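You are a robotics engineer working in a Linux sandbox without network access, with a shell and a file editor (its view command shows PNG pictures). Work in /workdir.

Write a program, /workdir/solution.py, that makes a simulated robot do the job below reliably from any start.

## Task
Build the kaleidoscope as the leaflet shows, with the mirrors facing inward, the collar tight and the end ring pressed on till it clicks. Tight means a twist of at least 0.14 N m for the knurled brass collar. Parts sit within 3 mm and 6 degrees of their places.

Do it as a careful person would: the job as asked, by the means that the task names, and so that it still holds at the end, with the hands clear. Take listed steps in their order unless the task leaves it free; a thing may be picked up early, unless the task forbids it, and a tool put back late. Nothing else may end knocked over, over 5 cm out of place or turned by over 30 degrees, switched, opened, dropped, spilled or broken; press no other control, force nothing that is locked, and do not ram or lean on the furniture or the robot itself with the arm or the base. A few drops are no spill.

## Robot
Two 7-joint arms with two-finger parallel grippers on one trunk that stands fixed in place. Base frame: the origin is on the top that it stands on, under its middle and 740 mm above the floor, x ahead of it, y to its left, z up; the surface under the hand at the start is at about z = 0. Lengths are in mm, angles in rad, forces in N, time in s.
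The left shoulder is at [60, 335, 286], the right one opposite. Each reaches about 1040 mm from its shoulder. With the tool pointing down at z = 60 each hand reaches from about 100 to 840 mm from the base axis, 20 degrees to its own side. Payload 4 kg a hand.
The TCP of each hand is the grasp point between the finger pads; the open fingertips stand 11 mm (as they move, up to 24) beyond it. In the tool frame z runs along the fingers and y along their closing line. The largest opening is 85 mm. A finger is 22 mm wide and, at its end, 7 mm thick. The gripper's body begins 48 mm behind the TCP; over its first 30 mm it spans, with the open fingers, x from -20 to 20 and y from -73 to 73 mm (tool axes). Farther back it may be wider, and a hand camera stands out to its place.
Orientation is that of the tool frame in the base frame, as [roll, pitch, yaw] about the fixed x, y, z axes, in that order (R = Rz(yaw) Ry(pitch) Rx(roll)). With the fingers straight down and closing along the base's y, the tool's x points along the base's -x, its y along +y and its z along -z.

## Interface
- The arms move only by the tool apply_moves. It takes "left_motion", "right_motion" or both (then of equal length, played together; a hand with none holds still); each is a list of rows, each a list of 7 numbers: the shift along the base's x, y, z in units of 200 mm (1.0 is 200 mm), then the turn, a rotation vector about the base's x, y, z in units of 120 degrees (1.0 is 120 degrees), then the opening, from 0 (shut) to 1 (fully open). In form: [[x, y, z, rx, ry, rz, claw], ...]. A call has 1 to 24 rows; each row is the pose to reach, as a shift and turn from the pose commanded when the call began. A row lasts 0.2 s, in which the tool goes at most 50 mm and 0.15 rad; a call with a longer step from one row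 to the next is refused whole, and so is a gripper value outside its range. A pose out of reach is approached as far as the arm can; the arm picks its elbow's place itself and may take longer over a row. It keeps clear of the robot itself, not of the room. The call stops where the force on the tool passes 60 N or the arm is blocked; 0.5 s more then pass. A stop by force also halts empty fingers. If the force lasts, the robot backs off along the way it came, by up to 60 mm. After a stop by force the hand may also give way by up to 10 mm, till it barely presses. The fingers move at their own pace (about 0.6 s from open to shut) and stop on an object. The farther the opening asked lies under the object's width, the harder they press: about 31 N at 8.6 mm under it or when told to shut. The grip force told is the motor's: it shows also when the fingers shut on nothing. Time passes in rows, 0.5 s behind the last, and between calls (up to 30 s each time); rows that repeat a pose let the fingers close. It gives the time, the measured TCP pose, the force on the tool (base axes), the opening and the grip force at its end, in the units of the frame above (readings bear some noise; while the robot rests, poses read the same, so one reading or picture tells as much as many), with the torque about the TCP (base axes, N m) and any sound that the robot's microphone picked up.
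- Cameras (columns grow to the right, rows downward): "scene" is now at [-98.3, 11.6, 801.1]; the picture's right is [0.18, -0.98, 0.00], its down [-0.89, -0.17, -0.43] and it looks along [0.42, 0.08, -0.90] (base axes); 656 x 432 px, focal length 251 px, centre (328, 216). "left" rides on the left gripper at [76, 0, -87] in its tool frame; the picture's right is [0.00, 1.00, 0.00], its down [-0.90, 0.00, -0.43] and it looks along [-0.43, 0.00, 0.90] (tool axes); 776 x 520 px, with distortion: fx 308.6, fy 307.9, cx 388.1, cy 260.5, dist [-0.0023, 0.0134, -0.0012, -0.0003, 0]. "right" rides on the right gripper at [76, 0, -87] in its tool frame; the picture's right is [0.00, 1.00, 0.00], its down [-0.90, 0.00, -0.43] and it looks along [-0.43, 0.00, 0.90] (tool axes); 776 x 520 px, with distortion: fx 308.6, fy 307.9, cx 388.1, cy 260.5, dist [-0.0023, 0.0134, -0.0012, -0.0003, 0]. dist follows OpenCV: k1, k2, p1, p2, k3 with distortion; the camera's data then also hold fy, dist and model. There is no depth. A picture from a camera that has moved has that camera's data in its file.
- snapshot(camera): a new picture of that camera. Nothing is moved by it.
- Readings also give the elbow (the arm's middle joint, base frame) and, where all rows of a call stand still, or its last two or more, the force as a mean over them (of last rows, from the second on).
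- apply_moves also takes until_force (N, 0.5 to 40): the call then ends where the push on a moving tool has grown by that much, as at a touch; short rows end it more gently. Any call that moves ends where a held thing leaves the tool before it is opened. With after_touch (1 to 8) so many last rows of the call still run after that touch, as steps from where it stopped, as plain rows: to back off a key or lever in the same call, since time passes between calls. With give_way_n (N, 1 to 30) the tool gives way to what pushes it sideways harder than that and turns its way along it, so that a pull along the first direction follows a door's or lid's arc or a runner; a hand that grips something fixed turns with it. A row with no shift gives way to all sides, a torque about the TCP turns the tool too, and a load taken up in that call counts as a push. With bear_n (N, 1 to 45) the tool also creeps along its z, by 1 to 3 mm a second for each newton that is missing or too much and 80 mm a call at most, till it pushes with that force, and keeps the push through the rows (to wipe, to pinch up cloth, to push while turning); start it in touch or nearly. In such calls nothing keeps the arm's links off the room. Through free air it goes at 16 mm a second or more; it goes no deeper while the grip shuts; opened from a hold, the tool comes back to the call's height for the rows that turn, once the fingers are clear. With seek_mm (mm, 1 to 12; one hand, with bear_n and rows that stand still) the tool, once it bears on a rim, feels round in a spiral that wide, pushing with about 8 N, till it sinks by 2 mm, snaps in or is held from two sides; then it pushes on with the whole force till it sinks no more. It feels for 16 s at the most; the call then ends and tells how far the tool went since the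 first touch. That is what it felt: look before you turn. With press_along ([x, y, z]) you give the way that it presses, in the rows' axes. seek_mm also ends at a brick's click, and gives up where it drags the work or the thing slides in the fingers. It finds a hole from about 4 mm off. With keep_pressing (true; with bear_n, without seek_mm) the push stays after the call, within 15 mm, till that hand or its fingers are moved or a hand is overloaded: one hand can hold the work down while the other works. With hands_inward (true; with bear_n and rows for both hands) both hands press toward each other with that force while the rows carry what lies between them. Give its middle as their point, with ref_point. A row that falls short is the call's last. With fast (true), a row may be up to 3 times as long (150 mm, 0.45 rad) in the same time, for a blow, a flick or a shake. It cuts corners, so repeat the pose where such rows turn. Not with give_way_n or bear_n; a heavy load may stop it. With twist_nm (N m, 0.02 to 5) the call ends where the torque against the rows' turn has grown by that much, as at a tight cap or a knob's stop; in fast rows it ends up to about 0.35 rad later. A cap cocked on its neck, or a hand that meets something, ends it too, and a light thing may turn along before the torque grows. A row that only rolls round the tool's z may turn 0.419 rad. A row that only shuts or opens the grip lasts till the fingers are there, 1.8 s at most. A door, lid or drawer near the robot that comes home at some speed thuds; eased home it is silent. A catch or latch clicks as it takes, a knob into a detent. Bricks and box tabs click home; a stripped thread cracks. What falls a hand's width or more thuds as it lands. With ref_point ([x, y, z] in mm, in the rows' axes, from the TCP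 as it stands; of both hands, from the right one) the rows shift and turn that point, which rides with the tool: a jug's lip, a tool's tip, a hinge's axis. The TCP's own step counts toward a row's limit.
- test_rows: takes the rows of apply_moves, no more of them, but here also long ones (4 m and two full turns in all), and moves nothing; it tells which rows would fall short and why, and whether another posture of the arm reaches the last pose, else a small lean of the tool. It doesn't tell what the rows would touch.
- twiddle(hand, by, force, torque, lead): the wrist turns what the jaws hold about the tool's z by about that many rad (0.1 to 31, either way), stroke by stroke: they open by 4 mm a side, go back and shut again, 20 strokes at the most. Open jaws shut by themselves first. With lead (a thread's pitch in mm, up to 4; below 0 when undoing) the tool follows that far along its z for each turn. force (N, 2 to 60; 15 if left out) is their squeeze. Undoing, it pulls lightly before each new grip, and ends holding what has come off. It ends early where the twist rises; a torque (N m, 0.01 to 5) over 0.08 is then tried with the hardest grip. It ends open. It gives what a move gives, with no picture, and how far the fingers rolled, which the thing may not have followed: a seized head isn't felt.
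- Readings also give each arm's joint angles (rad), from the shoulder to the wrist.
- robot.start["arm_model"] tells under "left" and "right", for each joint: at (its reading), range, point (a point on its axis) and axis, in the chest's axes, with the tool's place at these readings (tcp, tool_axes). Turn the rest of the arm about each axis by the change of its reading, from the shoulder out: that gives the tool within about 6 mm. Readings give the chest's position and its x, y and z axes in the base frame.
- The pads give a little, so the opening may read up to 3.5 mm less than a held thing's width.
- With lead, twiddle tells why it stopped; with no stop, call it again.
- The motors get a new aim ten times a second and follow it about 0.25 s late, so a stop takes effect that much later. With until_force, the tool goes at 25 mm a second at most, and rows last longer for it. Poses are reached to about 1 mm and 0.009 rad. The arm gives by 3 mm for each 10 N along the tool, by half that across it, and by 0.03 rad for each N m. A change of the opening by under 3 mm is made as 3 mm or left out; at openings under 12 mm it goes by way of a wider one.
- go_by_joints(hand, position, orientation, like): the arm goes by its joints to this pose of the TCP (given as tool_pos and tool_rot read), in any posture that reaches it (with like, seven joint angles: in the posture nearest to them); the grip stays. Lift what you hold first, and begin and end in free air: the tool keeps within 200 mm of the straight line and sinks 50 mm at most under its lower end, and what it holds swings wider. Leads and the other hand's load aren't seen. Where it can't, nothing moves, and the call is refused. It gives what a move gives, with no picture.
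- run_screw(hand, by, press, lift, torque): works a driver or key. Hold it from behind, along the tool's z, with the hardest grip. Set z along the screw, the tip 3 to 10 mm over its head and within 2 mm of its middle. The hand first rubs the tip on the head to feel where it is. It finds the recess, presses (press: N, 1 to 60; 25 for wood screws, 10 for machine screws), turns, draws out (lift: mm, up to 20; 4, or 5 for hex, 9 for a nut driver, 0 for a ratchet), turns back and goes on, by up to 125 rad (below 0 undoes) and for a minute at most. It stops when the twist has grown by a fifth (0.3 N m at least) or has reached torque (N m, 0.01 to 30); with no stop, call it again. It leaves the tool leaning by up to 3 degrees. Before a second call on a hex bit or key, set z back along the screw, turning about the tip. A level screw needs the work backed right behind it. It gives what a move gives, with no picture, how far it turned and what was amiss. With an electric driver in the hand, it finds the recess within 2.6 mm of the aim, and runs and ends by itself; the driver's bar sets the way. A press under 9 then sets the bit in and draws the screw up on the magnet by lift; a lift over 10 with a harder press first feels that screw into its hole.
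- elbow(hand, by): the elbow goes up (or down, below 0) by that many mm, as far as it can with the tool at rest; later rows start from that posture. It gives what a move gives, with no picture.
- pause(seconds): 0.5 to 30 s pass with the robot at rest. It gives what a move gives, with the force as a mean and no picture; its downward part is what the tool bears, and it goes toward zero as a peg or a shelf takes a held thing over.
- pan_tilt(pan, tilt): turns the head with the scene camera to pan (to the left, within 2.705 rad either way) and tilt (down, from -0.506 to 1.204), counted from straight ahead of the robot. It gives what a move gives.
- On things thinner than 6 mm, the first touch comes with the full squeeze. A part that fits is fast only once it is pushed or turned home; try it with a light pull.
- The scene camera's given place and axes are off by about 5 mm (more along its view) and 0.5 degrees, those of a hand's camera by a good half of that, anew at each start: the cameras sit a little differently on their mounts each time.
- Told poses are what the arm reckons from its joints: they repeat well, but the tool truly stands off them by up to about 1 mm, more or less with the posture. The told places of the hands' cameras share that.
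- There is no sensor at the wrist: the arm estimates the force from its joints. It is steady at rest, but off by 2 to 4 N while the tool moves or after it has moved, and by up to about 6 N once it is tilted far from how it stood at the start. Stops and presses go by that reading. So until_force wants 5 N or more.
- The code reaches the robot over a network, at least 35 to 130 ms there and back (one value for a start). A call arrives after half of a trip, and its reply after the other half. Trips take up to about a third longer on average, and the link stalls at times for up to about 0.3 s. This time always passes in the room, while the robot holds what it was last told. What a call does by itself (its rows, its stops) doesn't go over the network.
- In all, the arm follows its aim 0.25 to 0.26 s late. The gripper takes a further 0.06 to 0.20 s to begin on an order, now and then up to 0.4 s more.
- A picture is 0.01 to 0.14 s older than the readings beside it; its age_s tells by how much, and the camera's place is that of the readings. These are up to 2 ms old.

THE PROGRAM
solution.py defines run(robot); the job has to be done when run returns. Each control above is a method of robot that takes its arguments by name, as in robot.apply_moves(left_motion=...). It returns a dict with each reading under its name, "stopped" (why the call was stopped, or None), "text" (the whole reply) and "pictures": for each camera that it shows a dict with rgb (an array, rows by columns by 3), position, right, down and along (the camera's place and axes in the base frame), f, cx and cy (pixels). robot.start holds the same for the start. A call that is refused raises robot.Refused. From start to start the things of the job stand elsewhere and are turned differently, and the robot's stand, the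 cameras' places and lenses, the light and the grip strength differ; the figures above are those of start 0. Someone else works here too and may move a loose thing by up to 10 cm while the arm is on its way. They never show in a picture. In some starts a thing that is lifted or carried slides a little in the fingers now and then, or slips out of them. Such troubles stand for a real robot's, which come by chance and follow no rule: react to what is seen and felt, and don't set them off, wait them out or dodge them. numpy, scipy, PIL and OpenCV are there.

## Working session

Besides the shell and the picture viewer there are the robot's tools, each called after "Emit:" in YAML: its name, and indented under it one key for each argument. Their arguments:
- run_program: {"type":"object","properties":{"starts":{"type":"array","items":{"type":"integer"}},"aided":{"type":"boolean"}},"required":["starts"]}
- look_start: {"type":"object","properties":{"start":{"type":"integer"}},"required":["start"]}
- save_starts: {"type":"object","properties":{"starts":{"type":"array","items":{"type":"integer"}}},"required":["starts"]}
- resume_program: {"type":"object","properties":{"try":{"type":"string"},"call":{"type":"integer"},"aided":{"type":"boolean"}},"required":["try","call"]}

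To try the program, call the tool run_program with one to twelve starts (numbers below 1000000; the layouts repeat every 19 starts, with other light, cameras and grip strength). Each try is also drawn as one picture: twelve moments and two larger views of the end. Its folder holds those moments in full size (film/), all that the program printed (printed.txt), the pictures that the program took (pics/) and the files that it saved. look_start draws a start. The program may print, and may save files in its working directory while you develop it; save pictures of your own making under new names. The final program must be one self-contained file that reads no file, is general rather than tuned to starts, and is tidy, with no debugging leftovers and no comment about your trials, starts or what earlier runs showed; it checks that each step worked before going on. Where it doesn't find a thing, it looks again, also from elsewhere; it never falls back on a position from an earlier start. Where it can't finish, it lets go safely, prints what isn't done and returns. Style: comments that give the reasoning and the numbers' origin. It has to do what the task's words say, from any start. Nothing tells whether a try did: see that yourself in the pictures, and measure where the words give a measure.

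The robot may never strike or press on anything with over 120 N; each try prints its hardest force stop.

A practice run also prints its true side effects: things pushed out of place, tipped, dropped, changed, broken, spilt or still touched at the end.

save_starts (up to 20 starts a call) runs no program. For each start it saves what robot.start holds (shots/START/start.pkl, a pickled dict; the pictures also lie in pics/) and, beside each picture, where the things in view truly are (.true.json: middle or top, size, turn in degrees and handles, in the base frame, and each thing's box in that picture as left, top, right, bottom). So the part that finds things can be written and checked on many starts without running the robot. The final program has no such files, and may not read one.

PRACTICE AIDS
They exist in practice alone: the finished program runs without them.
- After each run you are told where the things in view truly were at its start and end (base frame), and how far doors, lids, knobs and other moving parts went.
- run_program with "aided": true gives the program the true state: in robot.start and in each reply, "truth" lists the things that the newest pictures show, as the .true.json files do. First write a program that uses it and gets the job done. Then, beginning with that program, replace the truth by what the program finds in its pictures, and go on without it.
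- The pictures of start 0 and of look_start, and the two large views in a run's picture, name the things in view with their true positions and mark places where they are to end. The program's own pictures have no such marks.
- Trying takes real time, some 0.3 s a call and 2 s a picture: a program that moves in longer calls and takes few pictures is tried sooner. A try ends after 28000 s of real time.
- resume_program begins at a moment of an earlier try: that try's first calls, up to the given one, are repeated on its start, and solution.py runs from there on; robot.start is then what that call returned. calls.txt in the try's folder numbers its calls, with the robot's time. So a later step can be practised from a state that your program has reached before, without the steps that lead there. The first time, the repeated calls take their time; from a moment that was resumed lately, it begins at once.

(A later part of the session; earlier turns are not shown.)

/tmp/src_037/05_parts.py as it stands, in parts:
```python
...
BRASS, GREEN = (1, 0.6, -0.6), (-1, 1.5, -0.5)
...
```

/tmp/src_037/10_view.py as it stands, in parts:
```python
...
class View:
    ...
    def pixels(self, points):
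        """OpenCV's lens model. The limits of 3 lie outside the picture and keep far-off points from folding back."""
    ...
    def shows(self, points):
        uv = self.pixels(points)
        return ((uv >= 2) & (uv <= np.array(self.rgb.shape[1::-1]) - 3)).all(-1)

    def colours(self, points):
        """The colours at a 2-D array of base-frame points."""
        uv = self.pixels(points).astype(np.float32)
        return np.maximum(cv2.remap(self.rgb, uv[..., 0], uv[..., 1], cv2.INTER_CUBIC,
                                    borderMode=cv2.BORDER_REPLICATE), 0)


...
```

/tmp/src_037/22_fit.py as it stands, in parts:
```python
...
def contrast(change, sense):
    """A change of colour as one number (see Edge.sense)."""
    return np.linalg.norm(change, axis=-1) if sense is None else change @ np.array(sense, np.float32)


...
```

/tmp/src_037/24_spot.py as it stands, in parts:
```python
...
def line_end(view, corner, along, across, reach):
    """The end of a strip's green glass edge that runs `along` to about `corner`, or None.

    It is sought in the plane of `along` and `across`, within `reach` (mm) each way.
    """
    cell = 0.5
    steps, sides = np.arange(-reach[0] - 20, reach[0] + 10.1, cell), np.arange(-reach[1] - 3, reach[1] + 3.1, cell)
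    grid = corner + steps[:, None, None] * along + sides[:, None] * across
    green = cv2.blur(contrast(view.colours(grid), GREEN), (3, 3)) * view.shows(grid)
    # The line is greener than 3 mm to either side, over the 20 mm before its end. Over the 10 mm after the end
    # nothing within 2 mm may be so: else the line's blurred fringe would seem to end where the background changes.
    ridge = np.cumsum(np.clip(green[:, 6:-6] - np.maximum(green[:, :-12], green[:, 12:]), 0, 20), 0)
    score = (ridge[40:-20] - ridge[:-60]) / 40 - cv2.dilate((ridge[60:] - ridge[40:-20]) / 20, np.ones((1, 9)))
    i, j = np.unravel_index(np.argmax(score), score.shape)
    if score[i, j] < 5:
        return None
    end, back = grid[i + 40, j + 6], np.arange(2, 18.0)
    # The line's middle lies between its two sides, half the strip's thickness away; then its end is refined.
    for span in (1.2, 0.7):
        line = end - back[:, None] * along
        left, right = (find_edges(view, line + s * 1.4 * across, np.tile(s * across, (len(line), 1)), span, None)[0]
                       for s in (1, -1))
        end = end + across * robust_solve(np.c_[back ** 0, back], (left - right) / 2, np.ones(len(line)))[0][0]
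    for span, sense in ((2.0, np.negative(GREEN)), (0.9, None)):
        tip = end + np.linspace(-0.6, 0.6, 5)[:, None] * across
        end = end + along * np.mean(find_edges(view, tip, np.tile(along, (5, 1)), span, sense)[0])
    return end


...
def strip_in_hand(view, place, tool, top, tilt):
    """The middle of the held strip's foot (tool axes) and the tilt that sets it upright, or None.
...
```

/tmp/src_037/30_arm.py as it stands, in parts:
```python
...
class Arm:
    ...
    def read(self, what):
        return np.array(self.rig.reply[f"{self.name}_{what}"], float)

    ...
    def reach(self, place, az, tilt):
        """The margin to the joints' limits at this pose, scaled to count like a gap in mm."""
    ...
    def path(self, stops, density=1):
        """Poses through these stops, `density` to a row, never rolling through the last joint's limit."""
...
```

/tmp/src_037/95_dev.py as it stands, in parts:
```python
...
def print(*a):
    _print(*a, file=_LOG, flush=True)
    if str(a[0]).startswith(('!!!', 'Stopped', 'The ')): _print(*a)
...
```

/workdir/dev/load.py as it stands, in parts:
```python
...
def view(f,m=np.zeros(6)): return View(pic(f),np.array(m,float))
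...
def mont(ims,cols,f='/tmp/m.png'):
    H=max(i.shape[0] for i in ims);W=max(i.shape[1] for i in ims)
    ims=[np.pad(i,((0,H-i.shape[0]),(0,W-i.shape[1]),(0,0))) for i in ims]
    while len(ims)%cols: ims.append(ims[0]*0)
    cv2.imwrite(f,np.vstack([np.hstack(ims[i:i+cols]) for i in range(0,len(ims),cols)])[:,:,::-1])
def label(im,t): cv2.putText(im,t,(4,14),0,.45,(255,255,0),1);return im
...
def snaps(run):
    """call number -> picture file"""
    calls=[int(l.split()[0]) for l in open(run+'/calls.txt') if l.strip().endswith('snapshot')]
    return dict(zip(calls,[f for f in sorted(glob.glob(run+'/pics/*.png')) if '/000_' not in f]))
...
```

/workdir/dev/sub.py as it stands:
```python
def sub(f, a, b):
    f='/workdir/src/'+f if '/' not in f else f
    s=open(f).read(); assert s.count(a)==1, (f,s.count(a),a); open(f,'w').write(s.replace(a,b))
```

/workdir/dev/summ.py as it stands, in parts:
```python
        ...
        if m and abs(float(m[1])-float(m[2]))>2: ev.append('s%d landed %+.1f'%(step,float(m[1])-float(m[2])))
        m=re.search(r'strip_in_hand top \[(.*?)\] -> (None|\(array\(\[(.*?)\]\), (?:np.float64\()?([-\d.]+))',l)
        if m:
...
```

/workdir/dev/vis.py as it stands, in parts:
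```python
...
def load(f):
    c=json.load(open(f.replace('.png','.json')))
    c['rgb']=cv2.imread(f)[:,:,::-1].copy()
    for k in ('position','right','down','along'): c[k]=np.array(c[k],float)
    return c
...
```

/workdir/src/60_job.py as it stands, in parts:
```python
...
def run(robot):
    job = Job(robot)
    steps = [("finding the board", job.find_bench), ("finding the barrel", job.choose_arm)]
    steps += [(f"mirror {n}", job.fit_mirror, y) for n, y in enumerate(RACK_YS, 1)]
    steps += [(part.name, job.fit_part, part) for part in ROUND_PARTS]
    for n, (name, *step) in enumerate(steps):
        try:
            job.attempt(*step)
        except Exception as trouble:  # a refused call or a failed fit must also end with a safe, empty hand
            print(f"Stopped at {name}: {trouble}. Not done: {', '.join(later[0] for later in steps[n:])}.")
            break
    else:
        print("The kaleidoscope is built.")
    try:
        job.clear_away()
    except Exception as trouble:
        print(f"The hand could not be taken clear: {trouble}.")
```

```bash
cd /workdir && python3 dev/summ.py 038; awk '/=== step 8/,/=== step 9/' runs/038_start110/log.txt | cut -c1-200; cut -c1-220 /tmp/fm.txt | grep -v "^   t" | sed 's/The kaleidoscope is built./OK/' | grep -v OK; grep -c built /tmp/fm.txt
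```

```text
038_start109 tries [1, 1, 1] sw 26 | 
038_start110 tries [1, 1, 2] sw 39 | s4 slid 3 ; s4 slid 3 ; s8 #192 the fingers met something 
038_start112 tries [1, 1, 2] sw 39 | 
038_start86 tries [1, 1, 1] sw 55 | 
038_start87 tries [1, 9, 1] sw 19 | s3 slid -18 ; s3 slid -18 ; s3 slid -17 ; s5 #128 it slipped out of the fing
038_start88 tries [6, 3, 1] sw 13 | 
038_start89 tries [1, 1, 1] sw 18 | s9 landed -2.8
038_start92 tries [1, 1, 1] sw 14 | s2 slid 4 ; s3 slid 13
038_start94 tries [1, 2, 1] sw 29 | 
038_start95 tries [1, 2, 2] sw 19 | 
038_start96 tries [1, 1, 1] sw 29 | 
038_start98 tries [1, 5, 1] sw 18 | s3 slid -17 ; s3 slid -19 ; s3 slid -19 ; s3 slid -12
=== step 8 after call 188
    plan_part frosted pane cost 19 right tilt 5 pick 120 put 75 [0.5s]
#189 R t418 elbow [ 180.7 -266.2  239.6] az-254.6 tl-0.0 roll-102 q7 -95 sw-5 [ 14. -21.  -8. 135.  -3.  66.] F [-0.1, 1.3, -2.7] w 60.8 right hand out of reach, approached as far as the arm can: row 
#190 R t421 n12 [ 261.  -417.9  103.1] az-240.4 tl5.5 roll-33 q7 -10 sw-9 [ -0.  16.  34. 140. -20.  33.] F [-0.7, -2.3, -3.2] w 60.8
#191 snap right
    spot frosted pane [ 260.64 -415.7    38.  ] q1.00 g0.05 board [  70.29 -114.93   38.  ] 
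#192 R t424 n9 uf6 [ 261.7 -417.1   66.1] az-240.5 tl5.3 roll-33 q7 1 sw-9 [ -8.  23.  26. 143. -31.  24.] F [-0.6, -1.6, -1.4] w 60.8 TOUCH
!!! MISS #192 the fingers met something beside it
#193 R t426 n6 [ 261.8 -416.9  229.5] az-240.4 tl5.1 roll-33 q7 -35 sw5 [ 10.  -5.  35. 127.  -0.  62.] F [0.1, 0.8, -2.1] w 61.2
    plan_part frosted pane cost 18 right tilt 5 pick 195 put 75 
#194 R t429 n11 [ 262.4 -415.2  104.1] az-164.7 tl5.1 roll34 q7 44 sw-6 [  2.  15.  26. 140.  -6.  31.] F [-1.2, 0.1, -0.3] w 60.8
#195 snap right
    spot frosted pane [ 260.39 -415.61   38.  ] q1.00 g0.03 board [  70.05 -114.84   38.  ] 
#196 R t432 n10 uf6 [ 261.9 -414.9   58.6] az-164.9 tl5.1 roll34 q7 51 sw-7 [ -5.  24.  19. 143. -14.  19.] F [-1.3, 0.5, -0.7] w 60.8
    settle #196 err [ 0.05 -0.36 -0.28] 
#197 R t434 n1 [ 261.9 -414.9   58.8] az-164.9 tl5.1 roll34 q7 51 sw-7 [ -5.  24.  19. 143. -14.  19.] F [-1.2, 0.4, -0.4] w 43.6
#198 R t435 n3 [ 261.7 -415.3  104.2] az-165.0 tl5.2 roll34 q7 45 sw-7 [  5.  15.  29. 140.  -7.  31.] F [0.4, 2.0, -1.0] w 43.6
#199 R t439 n19 [ 202.  -257.9  224.9] az74.8 tl5.0 roll-124 q7 -113 sw-6 [  2. -18. -11. 137.  -9.  59.] F [-0.6, -1.3, -3.2] w 43.6
#200 snap right
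    fit_round [ 190.98 -301.14  160.5 ] q0.97 g0.03 d [ 0.59 -0.41] 
#201 R t440 n2 [ 190.9 -303.8  215. ] az74.9 tl5.2 roll-105 q7 -102 sw1 [ -1. -21.   0. 141.  -6.  59.] F [1.4, 3.6, -0.6] w 43.6
    settle #205 err [ 0.29 -0.02 -0.2 ] 
#206 R t446 n5 uf8 [ 190.5 -302.1  204.5] az75.0 tl4.9 roll-106 q7 -102 sw0 [ -1. -20.  -1. 142.  -6.  56.] F [1.1, 0.6, -1.6] w 43.6
#207 R t449 n11 uf8 [ 190.7 -302.3  199.7] az75.0 tl4.8 roll-106 q7 -102 sw0 [ -1. -19.  -1. 143.  -6.  55.] F [-0.6, 2.3, 1.0] w 43.6 TOUCH
#208 R t450 n1 [ 190.6 -302.3  199.6] az75.0 tl4.8 roll-106 q7 -102 sw0 [ -1. -19.  -1. 143.  -6.  55.] F [-0.1, 2.3, -0.5] w 54.0
    land_part bottom 178.8 (landing 179.0) 
#209 R t451 n1 [ 191.1 -302.2  213.9] az75.0 tl4.9 roll-106 q7 -102 sw0 [ -1. -21.  -1. 141.  -6.  59.] F [-1.5, 0.0, -1.7] w 54.0
#210 R t452 n5 [ 181.1 -266.9  242.1] az-254.8 tl0.0 roll-102 q7 -92 sw-8 [  9. -21. -11. 135.  -4.  67.] F [0.6, -0.1, -2.4] w 54.0
#211 snap right
    fit_round [ 192.   -301.63  175.  ] q0.99 g0.32 d [ 1.02 -0.49] 
    lies_in_place frosted pane True 
=== step 9 after call 211
40
```

```bash
cd /workdir && awk '/#12[0-9] /,/#150 /' runs/038_start87/log.txt | cut -c1-220 | head -50
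```

```text
#120 L t164 n1 [273.9 278.7 209.9] az-195.3 tl-0.1 roll-2 q7 -2 sw-4  F [-0.3, -0.5, 0.4] w 14.1
#121 snap left
    find_strip [-0.52 -0.27  0.  ] 
=== step 5 after call 121
    plan_part collar cost 2 left tilt 0 pick 540 put 525 
#122 L t167 n8 [451.9 354.8  89.8] az-179.5 tl-0.1 roll-3 q7 28 sw15  F [-0.2, -0.3, 1.8] w 72.0
#123 snap left
    spot collar [451.84 353.31  20.  ] q0.95 g0.08 board [ 80.73 168.85  20.  ] 
#124 L t170 n9 uf6 [452.2 352.4  45.7] az-179.5 tl-0.1 roll-3 q7 31 sw14  F [-1.9, -0.4, 1.0] w 72.0
    settle #125 err [ 0.1  -0.3   0.34] 
#126 L t172 n1 [451.9 353.8  46.1] az-179.5 tl-0.2 roll-3 q7 31 sw14  F [-1.3, 0.2, 1.0] w 56.0
#127 L t174 n3 [450.9 353.8  91.4] az-179.5 tl-0.1 roll-3 q7 27 sw14  F [0.5, 0.1, 0.5] w 0.8 stopped in row 3 (left hand): the held thing left the tool; the commanded pose is now the measured one
#128 L t175 n1 [451.4 353.8  91.6] az-179.5 tl-0.1 roll-3 q7 27 sw15  F [0.6, 0.0, 0.7] w 66.4
!!! MISS #128 it slipped out of the fingers
#129 L t177 n5 [450.5 354.5 230.5] az-179.5 tl-0.2 roll-3 q7 15 sw11  F [0.1, -1.2, 1.9] w 66.4
    plan_part collar cost 1 left tilt 0 pick 540 put 525 
#130 L t178 n4 [451.5 353.6  89.9] az-179.9 tl0.2 roll-3 q7 26 sw14  F [1.3, 0.1, 0.3] w 72.3
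#131 snap left
    spot collar [450.6  353.05  20.  ] q0.95 g0.16 board [ 80.04 167.79  20.  ] 
#132 L t181 n9 uf6 [450.9 353.   45.5] az-179.9 tl0.2 roll-3 q7 30 sw14  F [0.4, -1.0, 1.5] w 72.3
    settle #132 err [-0.27  0.03 -0.26] 
#133 L t183 n1 [450.9 353.1  46.6] az-179.9 tl0.1 roll-3 q7 30 sw13  F [0.4, -1.0, 4.4] w 56.0
#134 L t184 n3 [450.8 352.9  91.4] az-179.9 tl0.1 roll-3 q7 27 sw15  F [0.0, -2.1, -0.2] w 56.0
#135 L t186 n9 [231.6 302.1 205.5] az-194.8 tl0.0 roll-6 q7 -5 sw-9  F [-0.1, -0.4, -0.5] w 56.0
#136 snap left
    fit_round [275.5  291.01 142.  ] q0.94 g0.07 d [0.04 0.28] 
#137 L t187 n2 [277.  290.5 196.2] az-194.6 tl-0.0 roll-4 q7 2 sw-3  F [-0.1, 0.1, 0.3] w 56.0
    settle #142 err [0.25 0.14 0.3 ] 
#143 L t195 n5 uf8 [275.7 290.6 184.9] az-194.8 tl-0.0 roll-4 q7 3 sw-3  F [0.8, -0.5, 0.1] w 56.0
#144 L t200 n24 uf8 [275.4 290.6 166.1] az-194.8 tl-0.0 roll-4 q7 5 sw-1  F [-0.8, -1.9, 1.9] w 56.0 TOUCH
#145 L t201 n1 [275.5 290.6 166. ] az-194.8 tl-0.0 roll-4 q7 5 sw-1  F [0.0, -1.5, 1.6] w 66.4
    land_part bottom 139.4 (landing 139.5) 
#146 L t203 n10 [275.8 291.  165.7] az-120.3 tl-0.0 roll70 q7 -69 sw-1  F [-0.1, -0.7, 1.6] w 70.4
#147 L t212 twiddle [274.9 289.6 165.3] az89.6 tl0.1 roll-80 q7 80 sw-1 [ 32.   0.  22. 137.   0.  42.] F [-0.4, 0.3, 0.9] w 70.1 fingers rolled: 2.618 strokes: 2
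#148 L t217 n21 [275.6 291.3 163.9] az-120.3 tl-0.0 roll70 q7 -69 sw-1  F [0.4, -1.1, 1.5] w 70.1
#149 L t226 twiddle [275.2 289.2 163.8] az89.8 tl0.2 roll-79 q7 80 sw-1 [ 26.   1.  16. 137.   0.  42.] F [-0.3, 0.3, 1.0] w 70.4 fingers rolled: 2.618 strokes: 2
#150 L t230 n20 [275.5 290.8 164. ] az-120.3 tl-0.2 roll70 q7 -69 sw-1  F [-0.5, 0.1, 0.5] w 70.4
```

```bash
cd /workdir && for r in 87:3 98:3 88:2; do n=${r%:*}; s=${r#*:}; echo "--- $n"; awk "/=== step $s/,/=== step $((s+1))/" runs/038_start$n/log.txt | grep -E "strip_in_hand|snap|TOUCH|fit_round|settle" | sed 's/array//; s/np.float64//' | cut -c1-150; done; cat dev/t_end.py
```

```text
--- 87
#35 snap left
    settle #37 err [-0.27  0.04 -0.29] 
#42 snap left
    strip_in_hand top [-0.27 -0.   -5.8 ] -> (([ -1.56,   0.51, 115.45]), (-0.6071674392965162)) 
    fit_round [275.4 290.8 142. ] q0.93 g-0.01 d [-0.05  0.07] 
    settle #44 err [-0.26 -0.09  0.34] 
#45 L t71 n12 uf5 [266.7 296.9 258.3] az45.1 tl-0.0 roll-126 q7 120 sw-7  F [0.7, 0.1, 2.1] w 2.9 TOUCH
#48 snap left
    strip_in_hand top [-0.27 -0.   -5.8 ] -> (([ 4.21,  0.06, 98.38]), (2.101196183139932)) 
    fit_round [275.24 290.91 142.  ] q0.89 g-0.01 d [-0.22  0.18] 
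#50 L t74 n8 uf5 [267.5 299.5 257.6] az45.1 tl1.9 roll-124 q7 118 sw-7  F [-0.7, -0.5, 1.0] w 2.9 TOUCH
#53 snap left
    strip_in_hand top [-0.27 -0.   -5.8 ] -> (([ -1.49,   0.52, 115.27]), (-0.5730933811292898)) 
    fit_round [275.18 290.93 142.  ] q0.89 g0.02 d [-0.27  0.2 ] 
    settle #62 err [-0.13  0.05 -0.07] 
#63 L t89 n12 uf5 [266.6 297.2 258. ] az45.2 tl-0.0 roll-126 q7 120 sw-7  F [-0.1, -1.3, 2.6] w 2.9 TOUCH
#66 snap left
    strip_in_hand top [-0.27 -0.   -5.8 ] -> (([ 4.18, -0.12, 97.61]), (2.086127982298726)) 
    fit_round [275.44 290.72 142.  ] q0.90 g0.02 d [-0.02 -0.01] 
#69 L t93 n8 uf5 [268.5 299.8 257.6] az45.1 tl1.9 roll-124 q7 118 sw-7  F [-0.2, -1.6, 2.4] w 2.9 TOUCH
#72 snap left
    strip_in_hand top [-0.27 -0.   -5.8 ] -> (([ 3.62,  0.23, 99.02]), (1.8253555686374603)) 
    fit_round [275.26 291.05 142.  ] q0.89 g0.01 d [-0.19  0.32] 
#74 L t98 n12 uf5 [267.6 299.5 257.6] az45.2 tl1.8 roll-124 q7 118 sw-7  F [-0.3, 0.4, 1.9] w 2.9 TOUCH
#77 snap left
    strip_in_hand top [-0.27 -0.   -5.8 ] -> (([ -1.27,   0.34, 115.41]), (-0.4698947837110106)) 
    fit_round [275.25 290.83 142.  ] q0.90 g0.02 d [-0.21  0.1 ] 
    settle #82 err [ 0.24 -0.15 -0.01] 
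#83 L t108 n12 uf5 [266.3 298.4 257.8] az45.1 tl-0.0 roll-126 q7 120 sw-7  F [-1.4, -0.7, 0.0] w 2.9 TOUCH
#86 snap left
    strip_in_hand top [-0.27 -0.   -5.8 ] -> (([ -1.28,   0.78, 115.27]), (-0.4748432288662314)) 
    fit_round [274.88 291.08 142.  ] q0.92 g0.02 d [-0.58  0.35] 
    settle #87 err [-0.13 -0.14  0.73] 
#88 L t114 n12 uf5 [267.6 298.4 258.2] az45.1 tl-0.0 roll-126 q7 120 sw-7  F [1.2, -0.5, 0.7] w 2.9 TOUCH
#91 snap left
    strip_in_hand top [-0.27 -0.   -5.8 ] -> (([ -1.58,   0.26, 114.94]), (-0.6185376924227288)) 
    fit_round [275.45 291.   142.  ] q0.90 g0.02 d [-0.01  0.27] 
    settle #95 err [-0.24  0.09  0.06] 
#96 L t124 n12 uf5 [266.  297.1 258.3] az45.1 tl-0.1 roll-126 q7 120 sw-7  F [-0.3, -0.8, 0.9] w 2.9 TOUCH
#99 snap left
    strip_in_hand top [-0.27 -0.   -5.8 ] -> (([ -1.55,   0.35, 115.  ]), (-0.6031599467497906)) 
    fit_round [275.21 291.27 142.  ] q0.92 g0.02 d [-0.24  0.54] 
    settle #100 err [0.01 0.13 0.39] 
#105 snap left
--- 98
#34 snap left
    settle #37 err [ 0.47 -0.45 -0.09] 
#42 snap left
    strip_in_hand top [ 0.4 -0.  -5.6] -> (([ 3.35,  0.18, 99.57]), (1.386106462307846)) 
    fit_round [275.96 219.91 142.  ] q0.88 g-0.05 d [-0.11 -0.02] 
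#46 L t71 n8 uf5 [268.3 228.4 257.8] az45.1 tl1.4 roll-107 q7 103 sw-4  F [-1.9, 0.2, -0.3] w 2.8 TOUCH
#49 snap left
    strip_in_hand top [ 0.4 -0.  -5.6] -> (([ 4.43,  0.21, 96.91]), (1.8904772379155774)) 
    fit_round [275.85 219.81 142.  ] q0.86 g-0.08 d [-0.21 -0.12] 
#52 L t78 n14 uf5 [269.  229.  257.8] az45.2 tl2.0 roll-106 q7 102 sw-4  F [-1.3, -0.5, 2.0] w 2.8 TOUCH
#55 snap left
    strip_in_hand top [ 0.4 -0.  -5.6] -> (([ 4.55,  0.46, 97.06]), (1.9487681663832448)) 
    fit_round [275.72 219.81 142.  ] q0.88 g-0.09 d [-0.35 -0.12] 
#56 L t82 n12 uf5 [269.1 228.6 257.6] az45.2 tl2.0 roll-106 q7 102 sw-4  F [-0.5, -0.1, -0.2] w 2.8 TOUCH
#59 snap left
    strip_in_hand top [ 0.4 -0.  -5.6] -> (([  1.95,   0.5 , 103.96]), (0.7265174166425625)) 
    fit_round [275.84 219.93 142.  ] q0.88 g-0.04 d [-0.22 -0.01] 
#62 L t87 n8 uf5 [270.7 229.2 258.1] az44.7 tl-0.2 roll-110 q7 107 sw-4  F [-1.4, -2.3, 0.8] w 2.8 TOUCH
#65 snap left
    strip_in_hand top [ 0.4 -0.  -5.6] -> (([ -1.69,   0.91, 114.53]), (-0.9802235519553203)) 
    fit_round [276.21 219.98 142.  ] q0.88 g-0.04 d [0.15 0.05] 
    settle #68 err [ 0.13 -0.06  0.08] 
#73 snap left
--- 88
#14 snap left
    settle #16 err [-0.12 -0.13 -0.29] 
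#20 snap left
    strip_in_hand top [-0.12  0.   -5.8 ] -> (([  0.4 ,  -0.29, 116.59]), (0.24563470482841646)) 
    fit_round [275.4  220.29 142.  ] q0.94 g-0.05 d [-0.45 -0.1 ] 
    settle #30 err [ 0.28 -0.15 -0.39] 
#31 L t45 n12 uf5 [286.5 224.1 258.2] az-254.7 tl-0.1 roll-50 q7 51 sw-1  F [-1.4, -0.2, 1.3] w 2.9 TOUCH
#34 snap left
    strip_in_hand top [-0.12  0.   -5.8 ] -> (([  0.73,  -0.24, 117.01]), (0.4008722496817483)) 
    fit_round [275.9  220.37 142.  ] q0.89 g-0.12 d [ 0.05 -0.02] 
#36 L t51 n12 uf5 [285.4 223.9 262.5] az-254.7 tl-0.1 roll-50 q7 50 sw-1  F [-1.1, 1.0, -0.2] w 2.9 TOUCH
#39 snap left
    strip_in_hand top [-0.12  0.   -5.8 ] -> (([  0.36,  -0.02, 117.17]), (0.22769317168024214)) 
    fit_round [275.66 220.36 142.  ] q0.96 g-0.08 d [-0.19 -0.03] 
#42 L t58 n12 uf5 [286.6 223.4 267.5] az-254.8 tl-0.0 roll-50 q7 50 sw-1  F [-0.6, 1.3, 1.9] w 2.9 TOUCH
#44 snap left
    strip_in_hand top [-0.12  0.   -5.8 ] -> (([  0.46,  -0.09, 116.86]), (0.27494176935283227)) 
    fit_round [275.55 220.46 142.  ] q0.94 g-0.07 d [-0.3   0.07] 
    settle #50 err [0.04 0.04 0.14] 
#51 L t70 n12 uf5 [286.4 224.6 258.3] az-254.8 tl-0.0 roll-50 q7 50 sw-1  F [-3.0, 1.2, 1.1] w 2.9 TOUCH
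#54 snap left
    strip_in_hand top [-0.12  0.   -5.8 ] -> (([  0.41,   0.01, 116.6 ]), (0.2525523013327953)) 
    fit_round [275.62 220.33 142.  ] q0.93 g-0.06 d [-0.23 -0.07] 
#55 L t74 n13 uf5 [286.6 223.6 270.6] az-254.8 tl-0.0 roll-50 q7 50 sw-1  F [-1.6, -0.5, 0.2] w 2.9 TOUCH
#58 snap left
    strip_in_hand top [-0.12  0.   -5.8 ] -> (([  0.63,   0.09, 116.81]), (0.3520652646754701)) 
    fit_round [275.56 220.25 142.  ] q0.92 g-0.08 d [-0.29 -0.14] 
    settle #63 err [-0.14 -0.03  0.29] 
#68 snap left
exec(open('/workdir/dev/load.py').read())
LOG=[]
_le=line_end
VAR=[(20,5,0),(20,5,1),(20,10,1),(20,5,2),(20,10,2)]
def line_end(view, corner, along, across, reach):
    r=_le(view, corner, along, across, reach)
    cell = 0.5;res=[]
    for B,A,mix in VAR:
        steps, sides = np.arange(-reach[0] - B, reach[0] + A+.1, cell), np.arange(-reach[1] - 3, reach[1] + 3.1, cell)
        grid = corner + steps[:, None, None] * along + sides[:, None] * across
        green = cv2.blur(contrast(view.colours(grid), GREEN), (3, 3)) * view.shows(grid)
        ridge = np.cumsum(np.clip(green[:, 6:-6] - np.maximum(green[:, :-12], green[:, 12:]), 0, 20), 0)
        b,a=2*B,2*A;i=np.arange(b,len(steps)-a)
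        after=(ridge[i+a]-ridge[i])/a
        if mix==1: after=after.max(1,keepdims=True)
        if mix==2: after=cv2.dilate(after,np.ones((1,9)))
        score = ((ridge[i] - ridge[i-b]) / b - after).max(1)
        t=steps[i];t0=(r-corner)@along if r is not None and abs((r-corner)@along)<19 else 0
        near=abs(t-t0)<3;far=abs(t-t0)>10
        res.append((score[near].max(),score[far].max() if far.any() else 0,t[near][score[near].argmax()]-t0))
    LOG.append(res)
    return r
out={'upper':[],'lower':[],'rack':[],'seated':[]}
for run in sorted(glob.glob('runs/03[015]_start*')):
    V=pickle.load(open(run+'/vision.pkl','rb'));S=snaps(run)
    looks={v['call']:v for v in V if v['kind']=='look'}
    for c in V:
        if c['kind'] in('strip_in_hand','find_strip'):
            LOG.clear();r=globals()[c['kind']](view(S[c['call']],looks[c['call']]['mount']),*c['args'])
            if c['kind']=='find_strip': out['rack' if c['args'][2][0]==15 else 'seated'].append(LOG[0])
            else: out['upper'].append(LOG[0]);out['lower'].append(LOG[1])
for k,v in out.items():
    v=np.array(v);print(k,len(v))
    for n,var in enumerate(VAR): print('   ',var,'true min',np.sort(v[:,n,0])[:3],'margin',np.sort(v[:,n,0]-v[:,n,1])[:5],'off %.1f..%.1f'%(v[:,n,2].min(),v[:,n,2].max()))
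```

```bash
cd /workdir && cat > /tmp/a.py <<'E'
exec(open('/workdir/dev/load.py').read())
_le=line_end;LOG=[]
def line_end(view, corner, along, across, reach):
    r=_le(view, corner, along, across, reach);LOG.append((corner,r,along));return r
ims=[]
for run,calls in (('038_start87',(42,48,72)),('038_start98',(42,59,65))):
    run='runs/'+run
    V=pickle.load(open(run+'/vision.pkl','rb'));S=snaps(run)
    looks={v['call']:v for v in V if v['kind']=='look'}
    for c in V:
        if c['kind']=='strip_in_hand' and c['call'] in calls:
            LOG.clear();v=view(S[c['call']],looks[c['call']]['mount']);r=strip_in_hand(v,*c['args'])
            print(run,c['call'],r,[round(float((e-c0)@a),1) for c0,e,a in LOG])
            im=(np.clip(v.rgb/255,0,1)**.7*255).astype(np.uint8)[130:450,348:428]
            im=cv2.resize(im,None,fx=3,fy=3,interpolation=cv2.INTER_CUBIC)
            for c0,e,a in LOG:
                for p,col in ((c0,(255,255,0)),(e,(255,0,0))):
                    q=((v.pixels(p)-[348,130]+.5)*3).astype(int);cv2.line(im,(q[0]+25,q[1]),(q[0]+50,q[1]),col,1)
            ims.append(label(im,run[-7:]+' %d'%c['call']))
mont(ims,6)
E
python3 /tmp/a.py
```

```text
runs/038_start87 42 (array([ -1.56,   0.51, 115.45]), np.float64(-0.6071674392965162)) [0.8, -1.3]
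runs/038_start87 48 (array([ 4.21,  0.06, 98.38]), np.float64(2.101196183139932)) [25.2, 4.3]
runs/038_start87 72 (array([ 3.62,  0.23, 99.02]), np.float64(1.8253555686374603)) [24.0, 3.7]
runs/038_start98 42 (array([ 3.35,  0.18, 99.57]), np.float64(1.386106462307846)) [23.4, 2.8]
runs/038_start98 59 (array([  1.95,   0.5 , 103.96]), np.float64(0.7265174166425625)) [16.3, 1.5]
runs/038_start98 65 (array([ -1.69,   0.91, 114.53]), np.float64(-0.9802235519553203)) [2.1, -2.0]
```

View /tmp/m.png

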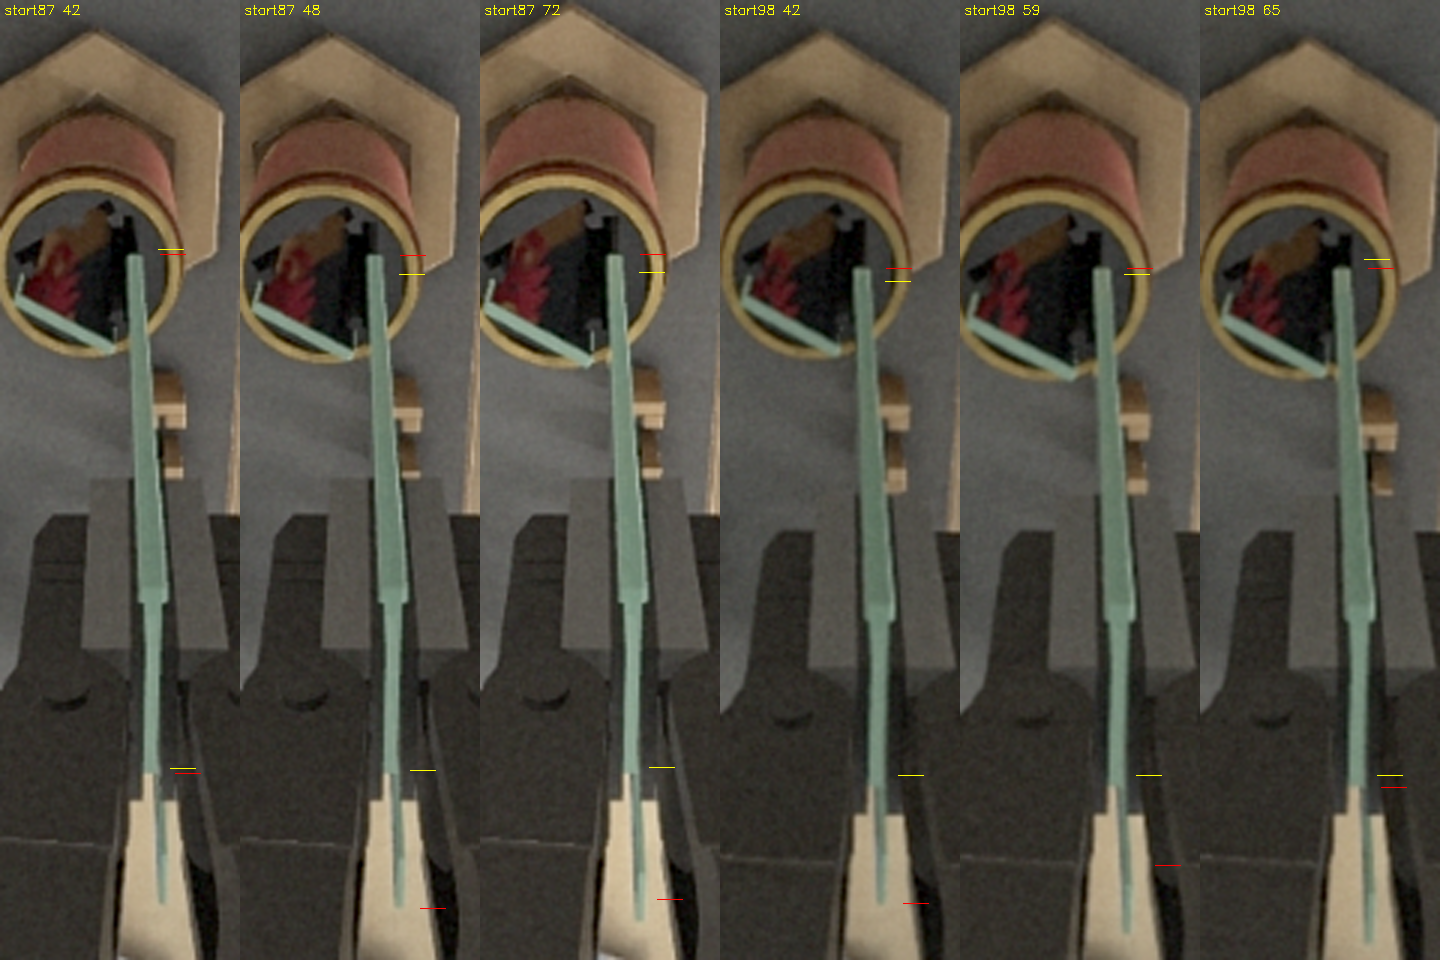

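```bash
cd /workdir && cat > dev/t_end2.py <<'E'
exec(open('/workdir/dev/load.py').read())
LOG=[]
_le=line_end
VAR=[(3,1),(5,1),(3,3),(1,3),(1,5),(3,5),(3,4)]
def line_end(view, corner, along, across, reach):
    r=_le(view, corner, along, across, reach)
    cell = 0.5;res=[]
    steps, sides = np.arange(-reach[0] - 20, reach[0] + 10.1, cell), np.arange(-reach[1] - 3, reach[1] + 3.1, cell)
    grid = corner + steps[:, None, None] * along + sides[:, None] * across
    raw=contrast(view.colours(grid), GREEN)
    for bl,er in VAR:
        green = cv2.blur(raw, (bl, 3)) * view.shows(grid)
        core=cv2.erode(green,np.ones((1,er)))
        ridge = np.cumsum(np.clip(core[:, 6:-6] - np.maximum(green[:, :-12], green[:, 12:]), 0, 20), 0)
        score = ((ridge[40:-20] - ridge[:-60]) / 40 - cv2.dilate((ridge[60:] - ridge[40:-20]) / 20, np.ones((1, 9)))).max(1)
        t=steps[40:-20];t0=(r-corner)@along if r is not None else 0
        if reach[0]==28 and t0>3: t0=0
        near=abs(t-t0)<3;far=abs(t-t0)>8
        res.append((score[near].max(),score[far].max() if far.any() else 0,t[near][score[near].argmax()]-t0))
    LOG.append(res)
    return r
out={'upper':[],'lower':[],'rack':[],'seated':[]};tags={k:[] for k in out}
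for run in sorted(glob.glob('runs/03[5678]_start*')):
    V=pickle.load(open(run+'/vision.pkl','rb'));S=snaps(run)
    looks={v['call']:v for v in V if v['kind']=='look'}
    for c in V:
        if c['kind'] in('strip_in_hand','find_strip'):
            LOG.clear();r=globals()[c['kind']](view(S[c['call']],looks[c['call']]['mount']),*c['args'])
            ks=['rack' if c['args'][2][0]==15 else 'seated'] if c['kind']=='find_strip' else ['upper','lower']
            for k,l in zip(ks,LOG): out[k].append(l);tags[k].append(run[5:]+'#%d'%c['call'])
pickle.dump((out,tags),open('/tmp/end2.pkl','wb'))
for k,v in out.items():
    v=np.array(v);print(k,len(v))
    for n,var in enumerate(VAR): print('   ',var,'true min',np.sort(v[:,n,0])[:3],'margin',np.sort(v[:,n,0]-v[:,n,1])[:5],'off %.1f..%.1f'%(v[:,n,2].min(),v[:,n,2].max()),tags[k][np.argmin(v[:,n,0])])
E
time python3 dev/t_end2.py
```

```text
upper 197
    (3, 1) true min [2.85 3.53 3.69] margin [-14.29 -12.9  -11.67  -7.09  -6.97] off -2.5..2.5 038_start87#72
    (5, 1) true min [7.33 7.55 7.61] margin [-7.27 -4.59 -4.55 -1.21 -1.18] off -0.9..2.5 038_start87#72
    (3, 3) true min [ 9.16 10.1  10.38] margin [-2.98  0.57  1.73  2.92  3.21] off -2.5..2.5 038_start98#42
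    (1, 3) true min [10.16 10.91 11.6 ] margin [-2.55  2.2   2.78  3.03  3.28] off -2.5..2.5 038_start98#42
    (1, 5) true min [6.3  6.35 6.45] margin [-4.24 -3.23 -3.15 -2.54 -1.88] off -3.0..2.5 038_start112#26
    (3, 5) true min [8.63 8.67 9.  ] margin [0.7  1.4  1.59 2.35 2.47] off -2.3..2.5 035_start63#63
    (3, 4) true min [10.75 11.51 11.52] margin [2.92 3.04 3.18 3.81 3.97] off -2.0..2.5 035_start58#43
lower 197
    (3, 1) true min [15.92 16.01 16.31] margin [4.53 5.04 5.59 5.88 5.91] off -0.5..1.2 038_start95#53
    (5, 1) true min [14.38 14.92 14.93] margin [3.78 4.57 4.94 4.99 5.06] off -0.6..1.2 038_start95#53
    (3, 3) true min [15.   15.02 15.41] margin [4.35 4.46 4.73 4.8  4.93] off -0.5..1.2 035_start63#83
    (1, 3) true min [15.2  15.83 15.86] margin [4.83 4.86 5.27 5.27 5.71] off -0.5..1.2 038_start95#53
    (1, 5) true min [12.46 12.81 12.97] margin [2.41 3.41 3.49 3.58 4.05] off -0.6..1.1 035_start58#20
    (3, 5) true min [11.95 12.05 12.41] margin [2.33 3.14 3.3  3.4  3.59] off -0.6..1.2 035_start58#20
    (3, 4) true min [13.32 13.51 13.9 ] margin [3.33 3.94 4.07 4.33 4.34] off -0.6..1.2 035_start63#83
rack 146
    (3, 1) true min [17.36 17.63 17.9 ] margin [5.69 5.99 6.1  6.11 6.28] off -0.4..1.1 036_start70#48
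    (5, 1) true min [17.18 17.86 17.86] margin [5.88 5.93 6.08 6.22 6.27] off -0.4..0.9 038_start95#14
    (3, 3) true min [17.83 18.09 18.21] margin [6.03 6.45 6.45 6.47 6.49] off -0.4..1.0 038_start95#14
    (1, 3) true min [17.9 18.5 18.5] margin [6.37 6.54 6.56 6.71 6.72] off -0.4..1.1 036_start70#48
    (1, 5) true min [15.72 15.86 15.89] margin [5.24 5.37 5.59 5.71 5.74] off -0.4..1.0 038_start92#48
    (3, 5) true min [14.54 14.85 15.12] margin [5.07 5.14 5.15 5.22 5.24] off -0.6..0.9 038_start95#70
    (3, 4) true min [15.49 16.75 16.8 ] margin [5.7  5.85 6.03 6.05 6.33] off -0.6..0.9 038_start95#14
seated 149
    (3, 1) true min [17.11 17.19 17.63] margin [5.17 5.77 5.81 6.38 6.39] off -1.9..1.1 037_start93#90
    (5, 1) true min [16.95 17.5  17.78] margin [5.62 6.34 6.44 6.45 6.55] off -1.9..1.0 036_start72#87
    (3, 3) true min [16.68 17.32 17.84] margin [5.66 5.89 6.46 6.48 6.52] off -2.3..1.0 036_start72#87
    (1, 3) true min [16.69 17.25 17.54] margin [5.72 5.86 5.91 6.25 6.58] off -1.6..1.0 036_start72#87
    (1, 5) true min [16.25 16.95 17.03] margin [3.86 4.95 6.31 6.47 6.52] off -2.9..0.8 036_start72#87
    (3, 5) true min [16.11 16.94 16.96] margin [3.5  4.72 6.09 6.32 6.58] off -2.9..0.8 036_start72#87
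    (3, 4) true min [16.12 17.12 17.43] margin [3.73 5.72 6.39 6.74 6.76] off -2.8..0.8 036_start72#87
real	0m20.215s
user	0m19.249s
sys	0m0.275s
```

```bash
cd /workdir && python3 - <<'E'
import sys; sys.path.insert(0,'dev')
from sub import sub
sub('src/24_spot.py','''    # The line is greener than 3 mm to either side, over the 20 mm before its end. Over the 10 mm after the end
    # nothing within 2 mm may be so: else the line's blurred fringe would seem to end where the background changes.
    ridge = np.cumsum(np.clip(green[:, 6:-6] - np.maximum(green[:, :-12], green[:, 12:]), 0, 20), 0)
''','''    core = cv2.erode(green, np.ones((1, 3)))  # wears away the thinner line of a strip that stands farther off
    # The line is greener than 3 mm to either side, over the 20 mm before its end. Over the 10 mm after the end
    # nothing within 2 mm may be so: else the line's blurred fringe would seem to end where the background changes.
    ridge = np.cumsum(np.clip(core[:, 6:-6] - np.maximum(green[:, :-12], green[:, 12:]), 0, 20), 0)
''')
E
cat > /tmp/a.py <<'E'
exec(open('/workdir/dev/load.py').read())
import re
_le=line_end;LOG=[]
def line_end(view, corner, along, across, reach):
    r=_le(view, corner, along, across, reach);LOG.append((corner,r,along));return r
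U=[];N=0
for run in sorted(glob.glob('runs/03[5678]_start*')):
    V=pickle.load(open(run+'/vision.pkl','rb'));S=snaps(run)
    looks={v['call']:v for v in V if v['kind']=='look'}
    for c in V:
        if c['kind']=='strip_in_hand':
            LOG.clear();v=view(S[c['call']],looks[c['call']]['mount']);r=strip_in_hand(v,*c['args'])
            if r is None: print('none',run,c['call']);continue
            u=float((LOG[0][1]-LOG[0][0])@LOG[0][2]);U.append(u)
            if abs(u)>1.2: print(run[5:],c['call'],round(u,1),end='; ')
U=np.array(U);k=abs(U)<1.5;print('\n',len(U),U[k].mean(),U[k].std(),np.histogram(U,np.arange(-3,3.1,.5))[0])
E
python3 /tmp/a.py; cat dev/entry.py; python3 dev/entry.py 03[5678] 2>&1 | tail -15
```

```text
035_start56 28 -14.0; 035_start56 43 1.6; 035_start57 47 -1.5; 035_start59 76 1.4; 035_start59 93 2.0; 035_start63 55 -1.3; 035_start65 21 1.3; 035_start65 42 -1.2; 035_start66 62 -1.2; 035_start67 28 -1.4; 036_start71 43 -1.3; 036_start71 72 -2.3; 036_start71 85 -2.6; 036_start73 29 -1.3; 036_start73 71 -3.3; 036_start73 75 -3.7; 036_start75 20 -12.3; 036_start76 63 -2.0; 036_start76 76 -2.0; 036_start77 41 1.3; 036_start77 67 -1.2; 036_start85 63 -27.3; 037_start104 49 -1.4; 037_start79 20 1.4; 037_start79 41 1.5; 037_start79 59 1.9; 037_start80 20 1.2; 037_start80 61 -3.7; 037_start81 43 -1.8; 037_start82 38 -1.2; 037_start83 45 1.6; 037_start84 21 -1.5; 037_start84 47 -1.8; 037_start91 58 -1.3; 037_start93 68 1.5; 037_start93 81 3.4; 037_start97 60 1.3; 038_start109 22 1.5; 038_start109 61 1.6; 038_start110 68 -7.1; 038_start110 76 -6.9; 038_start112 60 -4.5; 038_start112 69 -1.9; 038_start86 42 1.3; 038_start87 66 1.3; 038_start87 91 1.4; 038_start87 99 1.3; 038_start88 77 1.4; 038_start92 20 -4.5; 038_start92 36 -13.1; 038_start95 43 1.5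; 038_start95 53 1.8; 038_start96 37 2.1; 038_start98 42 23.5; 038_start98 49 1.5; 038_start98 55 -1.9; 038_start98 59 2.1; 038_start98 65 2.1; 038_start98 82 -1.7; 
 197 -0.0007111643021924836 0.805264446311819 [ 1  2  6 21 29 39 25 27 23  8  3  0]
import sys,glob,re
import numpy as np
OFF=((0, 0), (0, 0), (0, 0.4), (0, -0.4), (0.6, 0.2), (-0.6, 0.2), (0.6, -0.3), (-0.6, -0.3), (0, 0.8))
out={}
for d in sorted(sum([glob.glob('/workdir/runs/%s_start*'%a) for a in sys.argv[1:]],[])):
    n=int(d.split('start')[1]);lay='B' if n%19 in (2,9,14,15,17) else 'A2' if n%19 in (5,6,8,11,18) else 'A1'
    for blk in open((glob.glob(d+'/log.txt')+[d+'/printed.txt'])[0]).read().split('=== step ')[3:6]:
        step=int(blk[0]);pl=re.findall(r'plan_mirror (\w+) cost \d+ tilt (\d+) pick (\S+) put (\S+) slot (\S+)',blk)[-1]
        side=wrap=(float(pl[3])-float(pl[4]))
        s=[]
        for k,t in enumerate(blk.split('strip_in_hand')[1:]):
            f=re.search(r'array\(\[(.*?)\]',t)
            if not f: s.append('None');continue
            f=np.array(f[1].split(','),float)
            e=re.search(r'settle #\d+ err \[(.*?)\]',t)
            ax=re.search(r'd \[(.*?)\]',t)
            last=k==len(blk.split('strip_in_hand'))-2
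            s.append('%s y%+.1f'%('OK' if last else 'x' if e else 'early',f[1]))
        out.setdefault((lay,step,'slot %d side %+d tilt %s'%(round(float(pl[4])/15)*15%360,side,pl[1])),[]).append('%d: '%n+', '.join(s))
for k in sorted(out): print(k,' | '.join(out[k]))
('A1', 2, 'slot 15 side +90 tilt 0') 57: OK y+0.9 | 58: OK y+0.3 | 60: OK y+1.2 | 61: OK y+0.8 | 64: OK y+0.6 | 67: OK y+0.4 | 69: OK y+0.1 | 70: OK y+1.0 | 73: x y-0.1, OK y+0.2 | 76: x y+1.4, OK y+1.1 | 77: OK y-0.4 | 79: OK y+0.1 | 80: OK y+0.3 | 83: OK y-0.7 | 86: OK y-0.4 | 88: x y-0.3, early y-0.2, early y-0.0, x y-0.1, early y+0.0, OK y+0.1 | 89: OK y-0.7 | 92: OK y-0.0 | 95: OK y-0.8 | 96: OK y+0.0 | 98: OK y-0.2
('A1', 3, 'slot 135 side -90 tilt 0') 57: OK y+0.2 | 58: OK y+0.4 | 60: OK y+0.7 | 61: x y+0.8, OK y+0.6 | 64: OK y+0.7 | 67: x y+1.0, x y+0.8, OK y+0.7 | 69: OK y-1.0 | 70: OK y+0.5 | 73: x y+0.8, OK y+0.3 | 76: x y+0.1, OK y+0.2 | 77: OK y+0.8 | 79: OK y+0.7 | 80: OK y+0.4 | 83: x y-0.9, OK y-1.1 | 86: OK y+0.6 | 88: early y+0.2, early y+0.0, OK y-0.3 | 89: OK y-0.0 | 92: OK y+0.0 | 95: x y-0.1, OK y-0.2 | 96: OK y+0.3 | 98: early y+0.2, early y+0.2, early y+0.5, early y+0.5, OK y+0.9
('A1', 4, 'slot 255 side -90 tilt 0') 57: OK y+1.0 | 58: OK y+0.1 | 60: OK y+0.3 | 61: OK y+0.7 | 64: OK y-1.0 | 67: OK y-0.5 | 69: OK y+0.3 | 70: OK y-0.4 | 73: early y-0.8, OK y-1.3 | 76: OK y+0.9 | 77: OK y-1.2 | 79: OK y-0.7 | 80: OK y-0.6 | 83: OK y-0.1 | 86: OK y-0.8 | 88: OK y-0.5 | 89: OK y-0.5 | 92: OK y+0.2 | 95: x y-0.6, OK y-1.0 | 96: OK y-0.7 | 98: OK y-1.0
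('A2', 2, 'slot 15 side +90 tilt 0') 56: OK y+0.0 | 62: OK y+0.2 | 63: x y-0.3, OK y+0.4 | 65: OK y+0.8 | 68: OK y-0.2 | 75: OK y+0.2 | 81: OK y-0.3 | 82: OK y+0.5 | 84: OK y-0.1 | 87: OK y+0.3 | 94: OK y-0.2
('A2', 3, 'slot 135 side -90 tilt 0') 56: OK y-0.0 | 62: OK y-0.2 | 63: x y+0.4, OK y+0.2 | 65: x y-0.5, OK y+0.3 | 68: x y-0.4, OK y-0.5 | 75: OK y+0.4 | 81: OK y-1.0 | 82: x y+0.2, OK y+0.2 | 84: OK y+0.5 | 87: x y+0.5, early y+0.1, x y+0.5, early y-0.1, early y+0.2, x y+0.3, x y+0.8, x y+0.3, OK y+0.3 | 94: x y+0.9, OK y+0.8
('A2', 4, 'slot 255 side -90 tilt 0') 56: OK y-0.5 | 62: x y-0.4, x y-0.6, x y-0.1, x y-0.4, x y+1.3, OK y-0.3 | 63: OK y-0.4 | 65: OK y+0.1 | 68: x y+0.4, OK y+0.4 | 75: OK y+0.2 | 81: OK y+1.0 | 82: OK y+0.1 | 84: OK y+0.6 | 87: OK y-0.3 | 94: OK y-1.3
('B', 2, 'slot 60 side +90 tilt 0') 59: OK y+0.7 | 66: OK y-0.4 | 71: OK y-0.3 | 72: x y-0.1, OK y+0.2 | 74: OK y+0.1 | 78: OK y+0.9 | 85: OK y-0.4 | 104: x y+0.8, OK y+1.1 | 74: OK y+0.1 | 90: OK y-1.0 | 91: OK y-0.7 | 93: early y+0.5, OK y+0.8 | 97: OK y+0.7 | 109: OK y+0.8 | 110: OK y+0.2 | 112: OK y-1.1
('B', 3, 'slot 300 side -90 tilt 0') 59: OK y-0.1 | 66: OK y-0.6 | 71: OK y-0.1 | 72: OK y-0.3 | 74: OK y+0.1 | 78: OK y+0.4 | 85: OK y-0.9 | 104: OK y+0.5 | 74: OK y+0.4 | 90: OK y-1.0 | 91: OK y-0.7 | 93: OK y-0.1 | 97: OK y-0.5 | 109: OK y-0.0 | 110: OK y+0.5 | 112: OK y-1.3
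('B', 4, 'slot 180 side +90 tilt 20') 59: x y-1.3, OK y-0.4 | 66: OK y-0.4 | 71: x y+0.0, OK y+0.3 | 72: OK y-0.3 | 74: OK y+0.2 | 78: OK y-0.6 | 85: OK y-0.5 | 104: x y-0.5, OK y-0.3 | 74: x y+0.2, OK y+0.6 | 90: OK y+0.0 | 91: OK y+0.5 | 93: x y-0.2, OK y-0.6 | 97: x y-1.4, OK y-0.9 | 109: OK y-0.7 | 110: x y+0.1, OK y+0.4 | 112: x y-0.4, OK y-0.6
```

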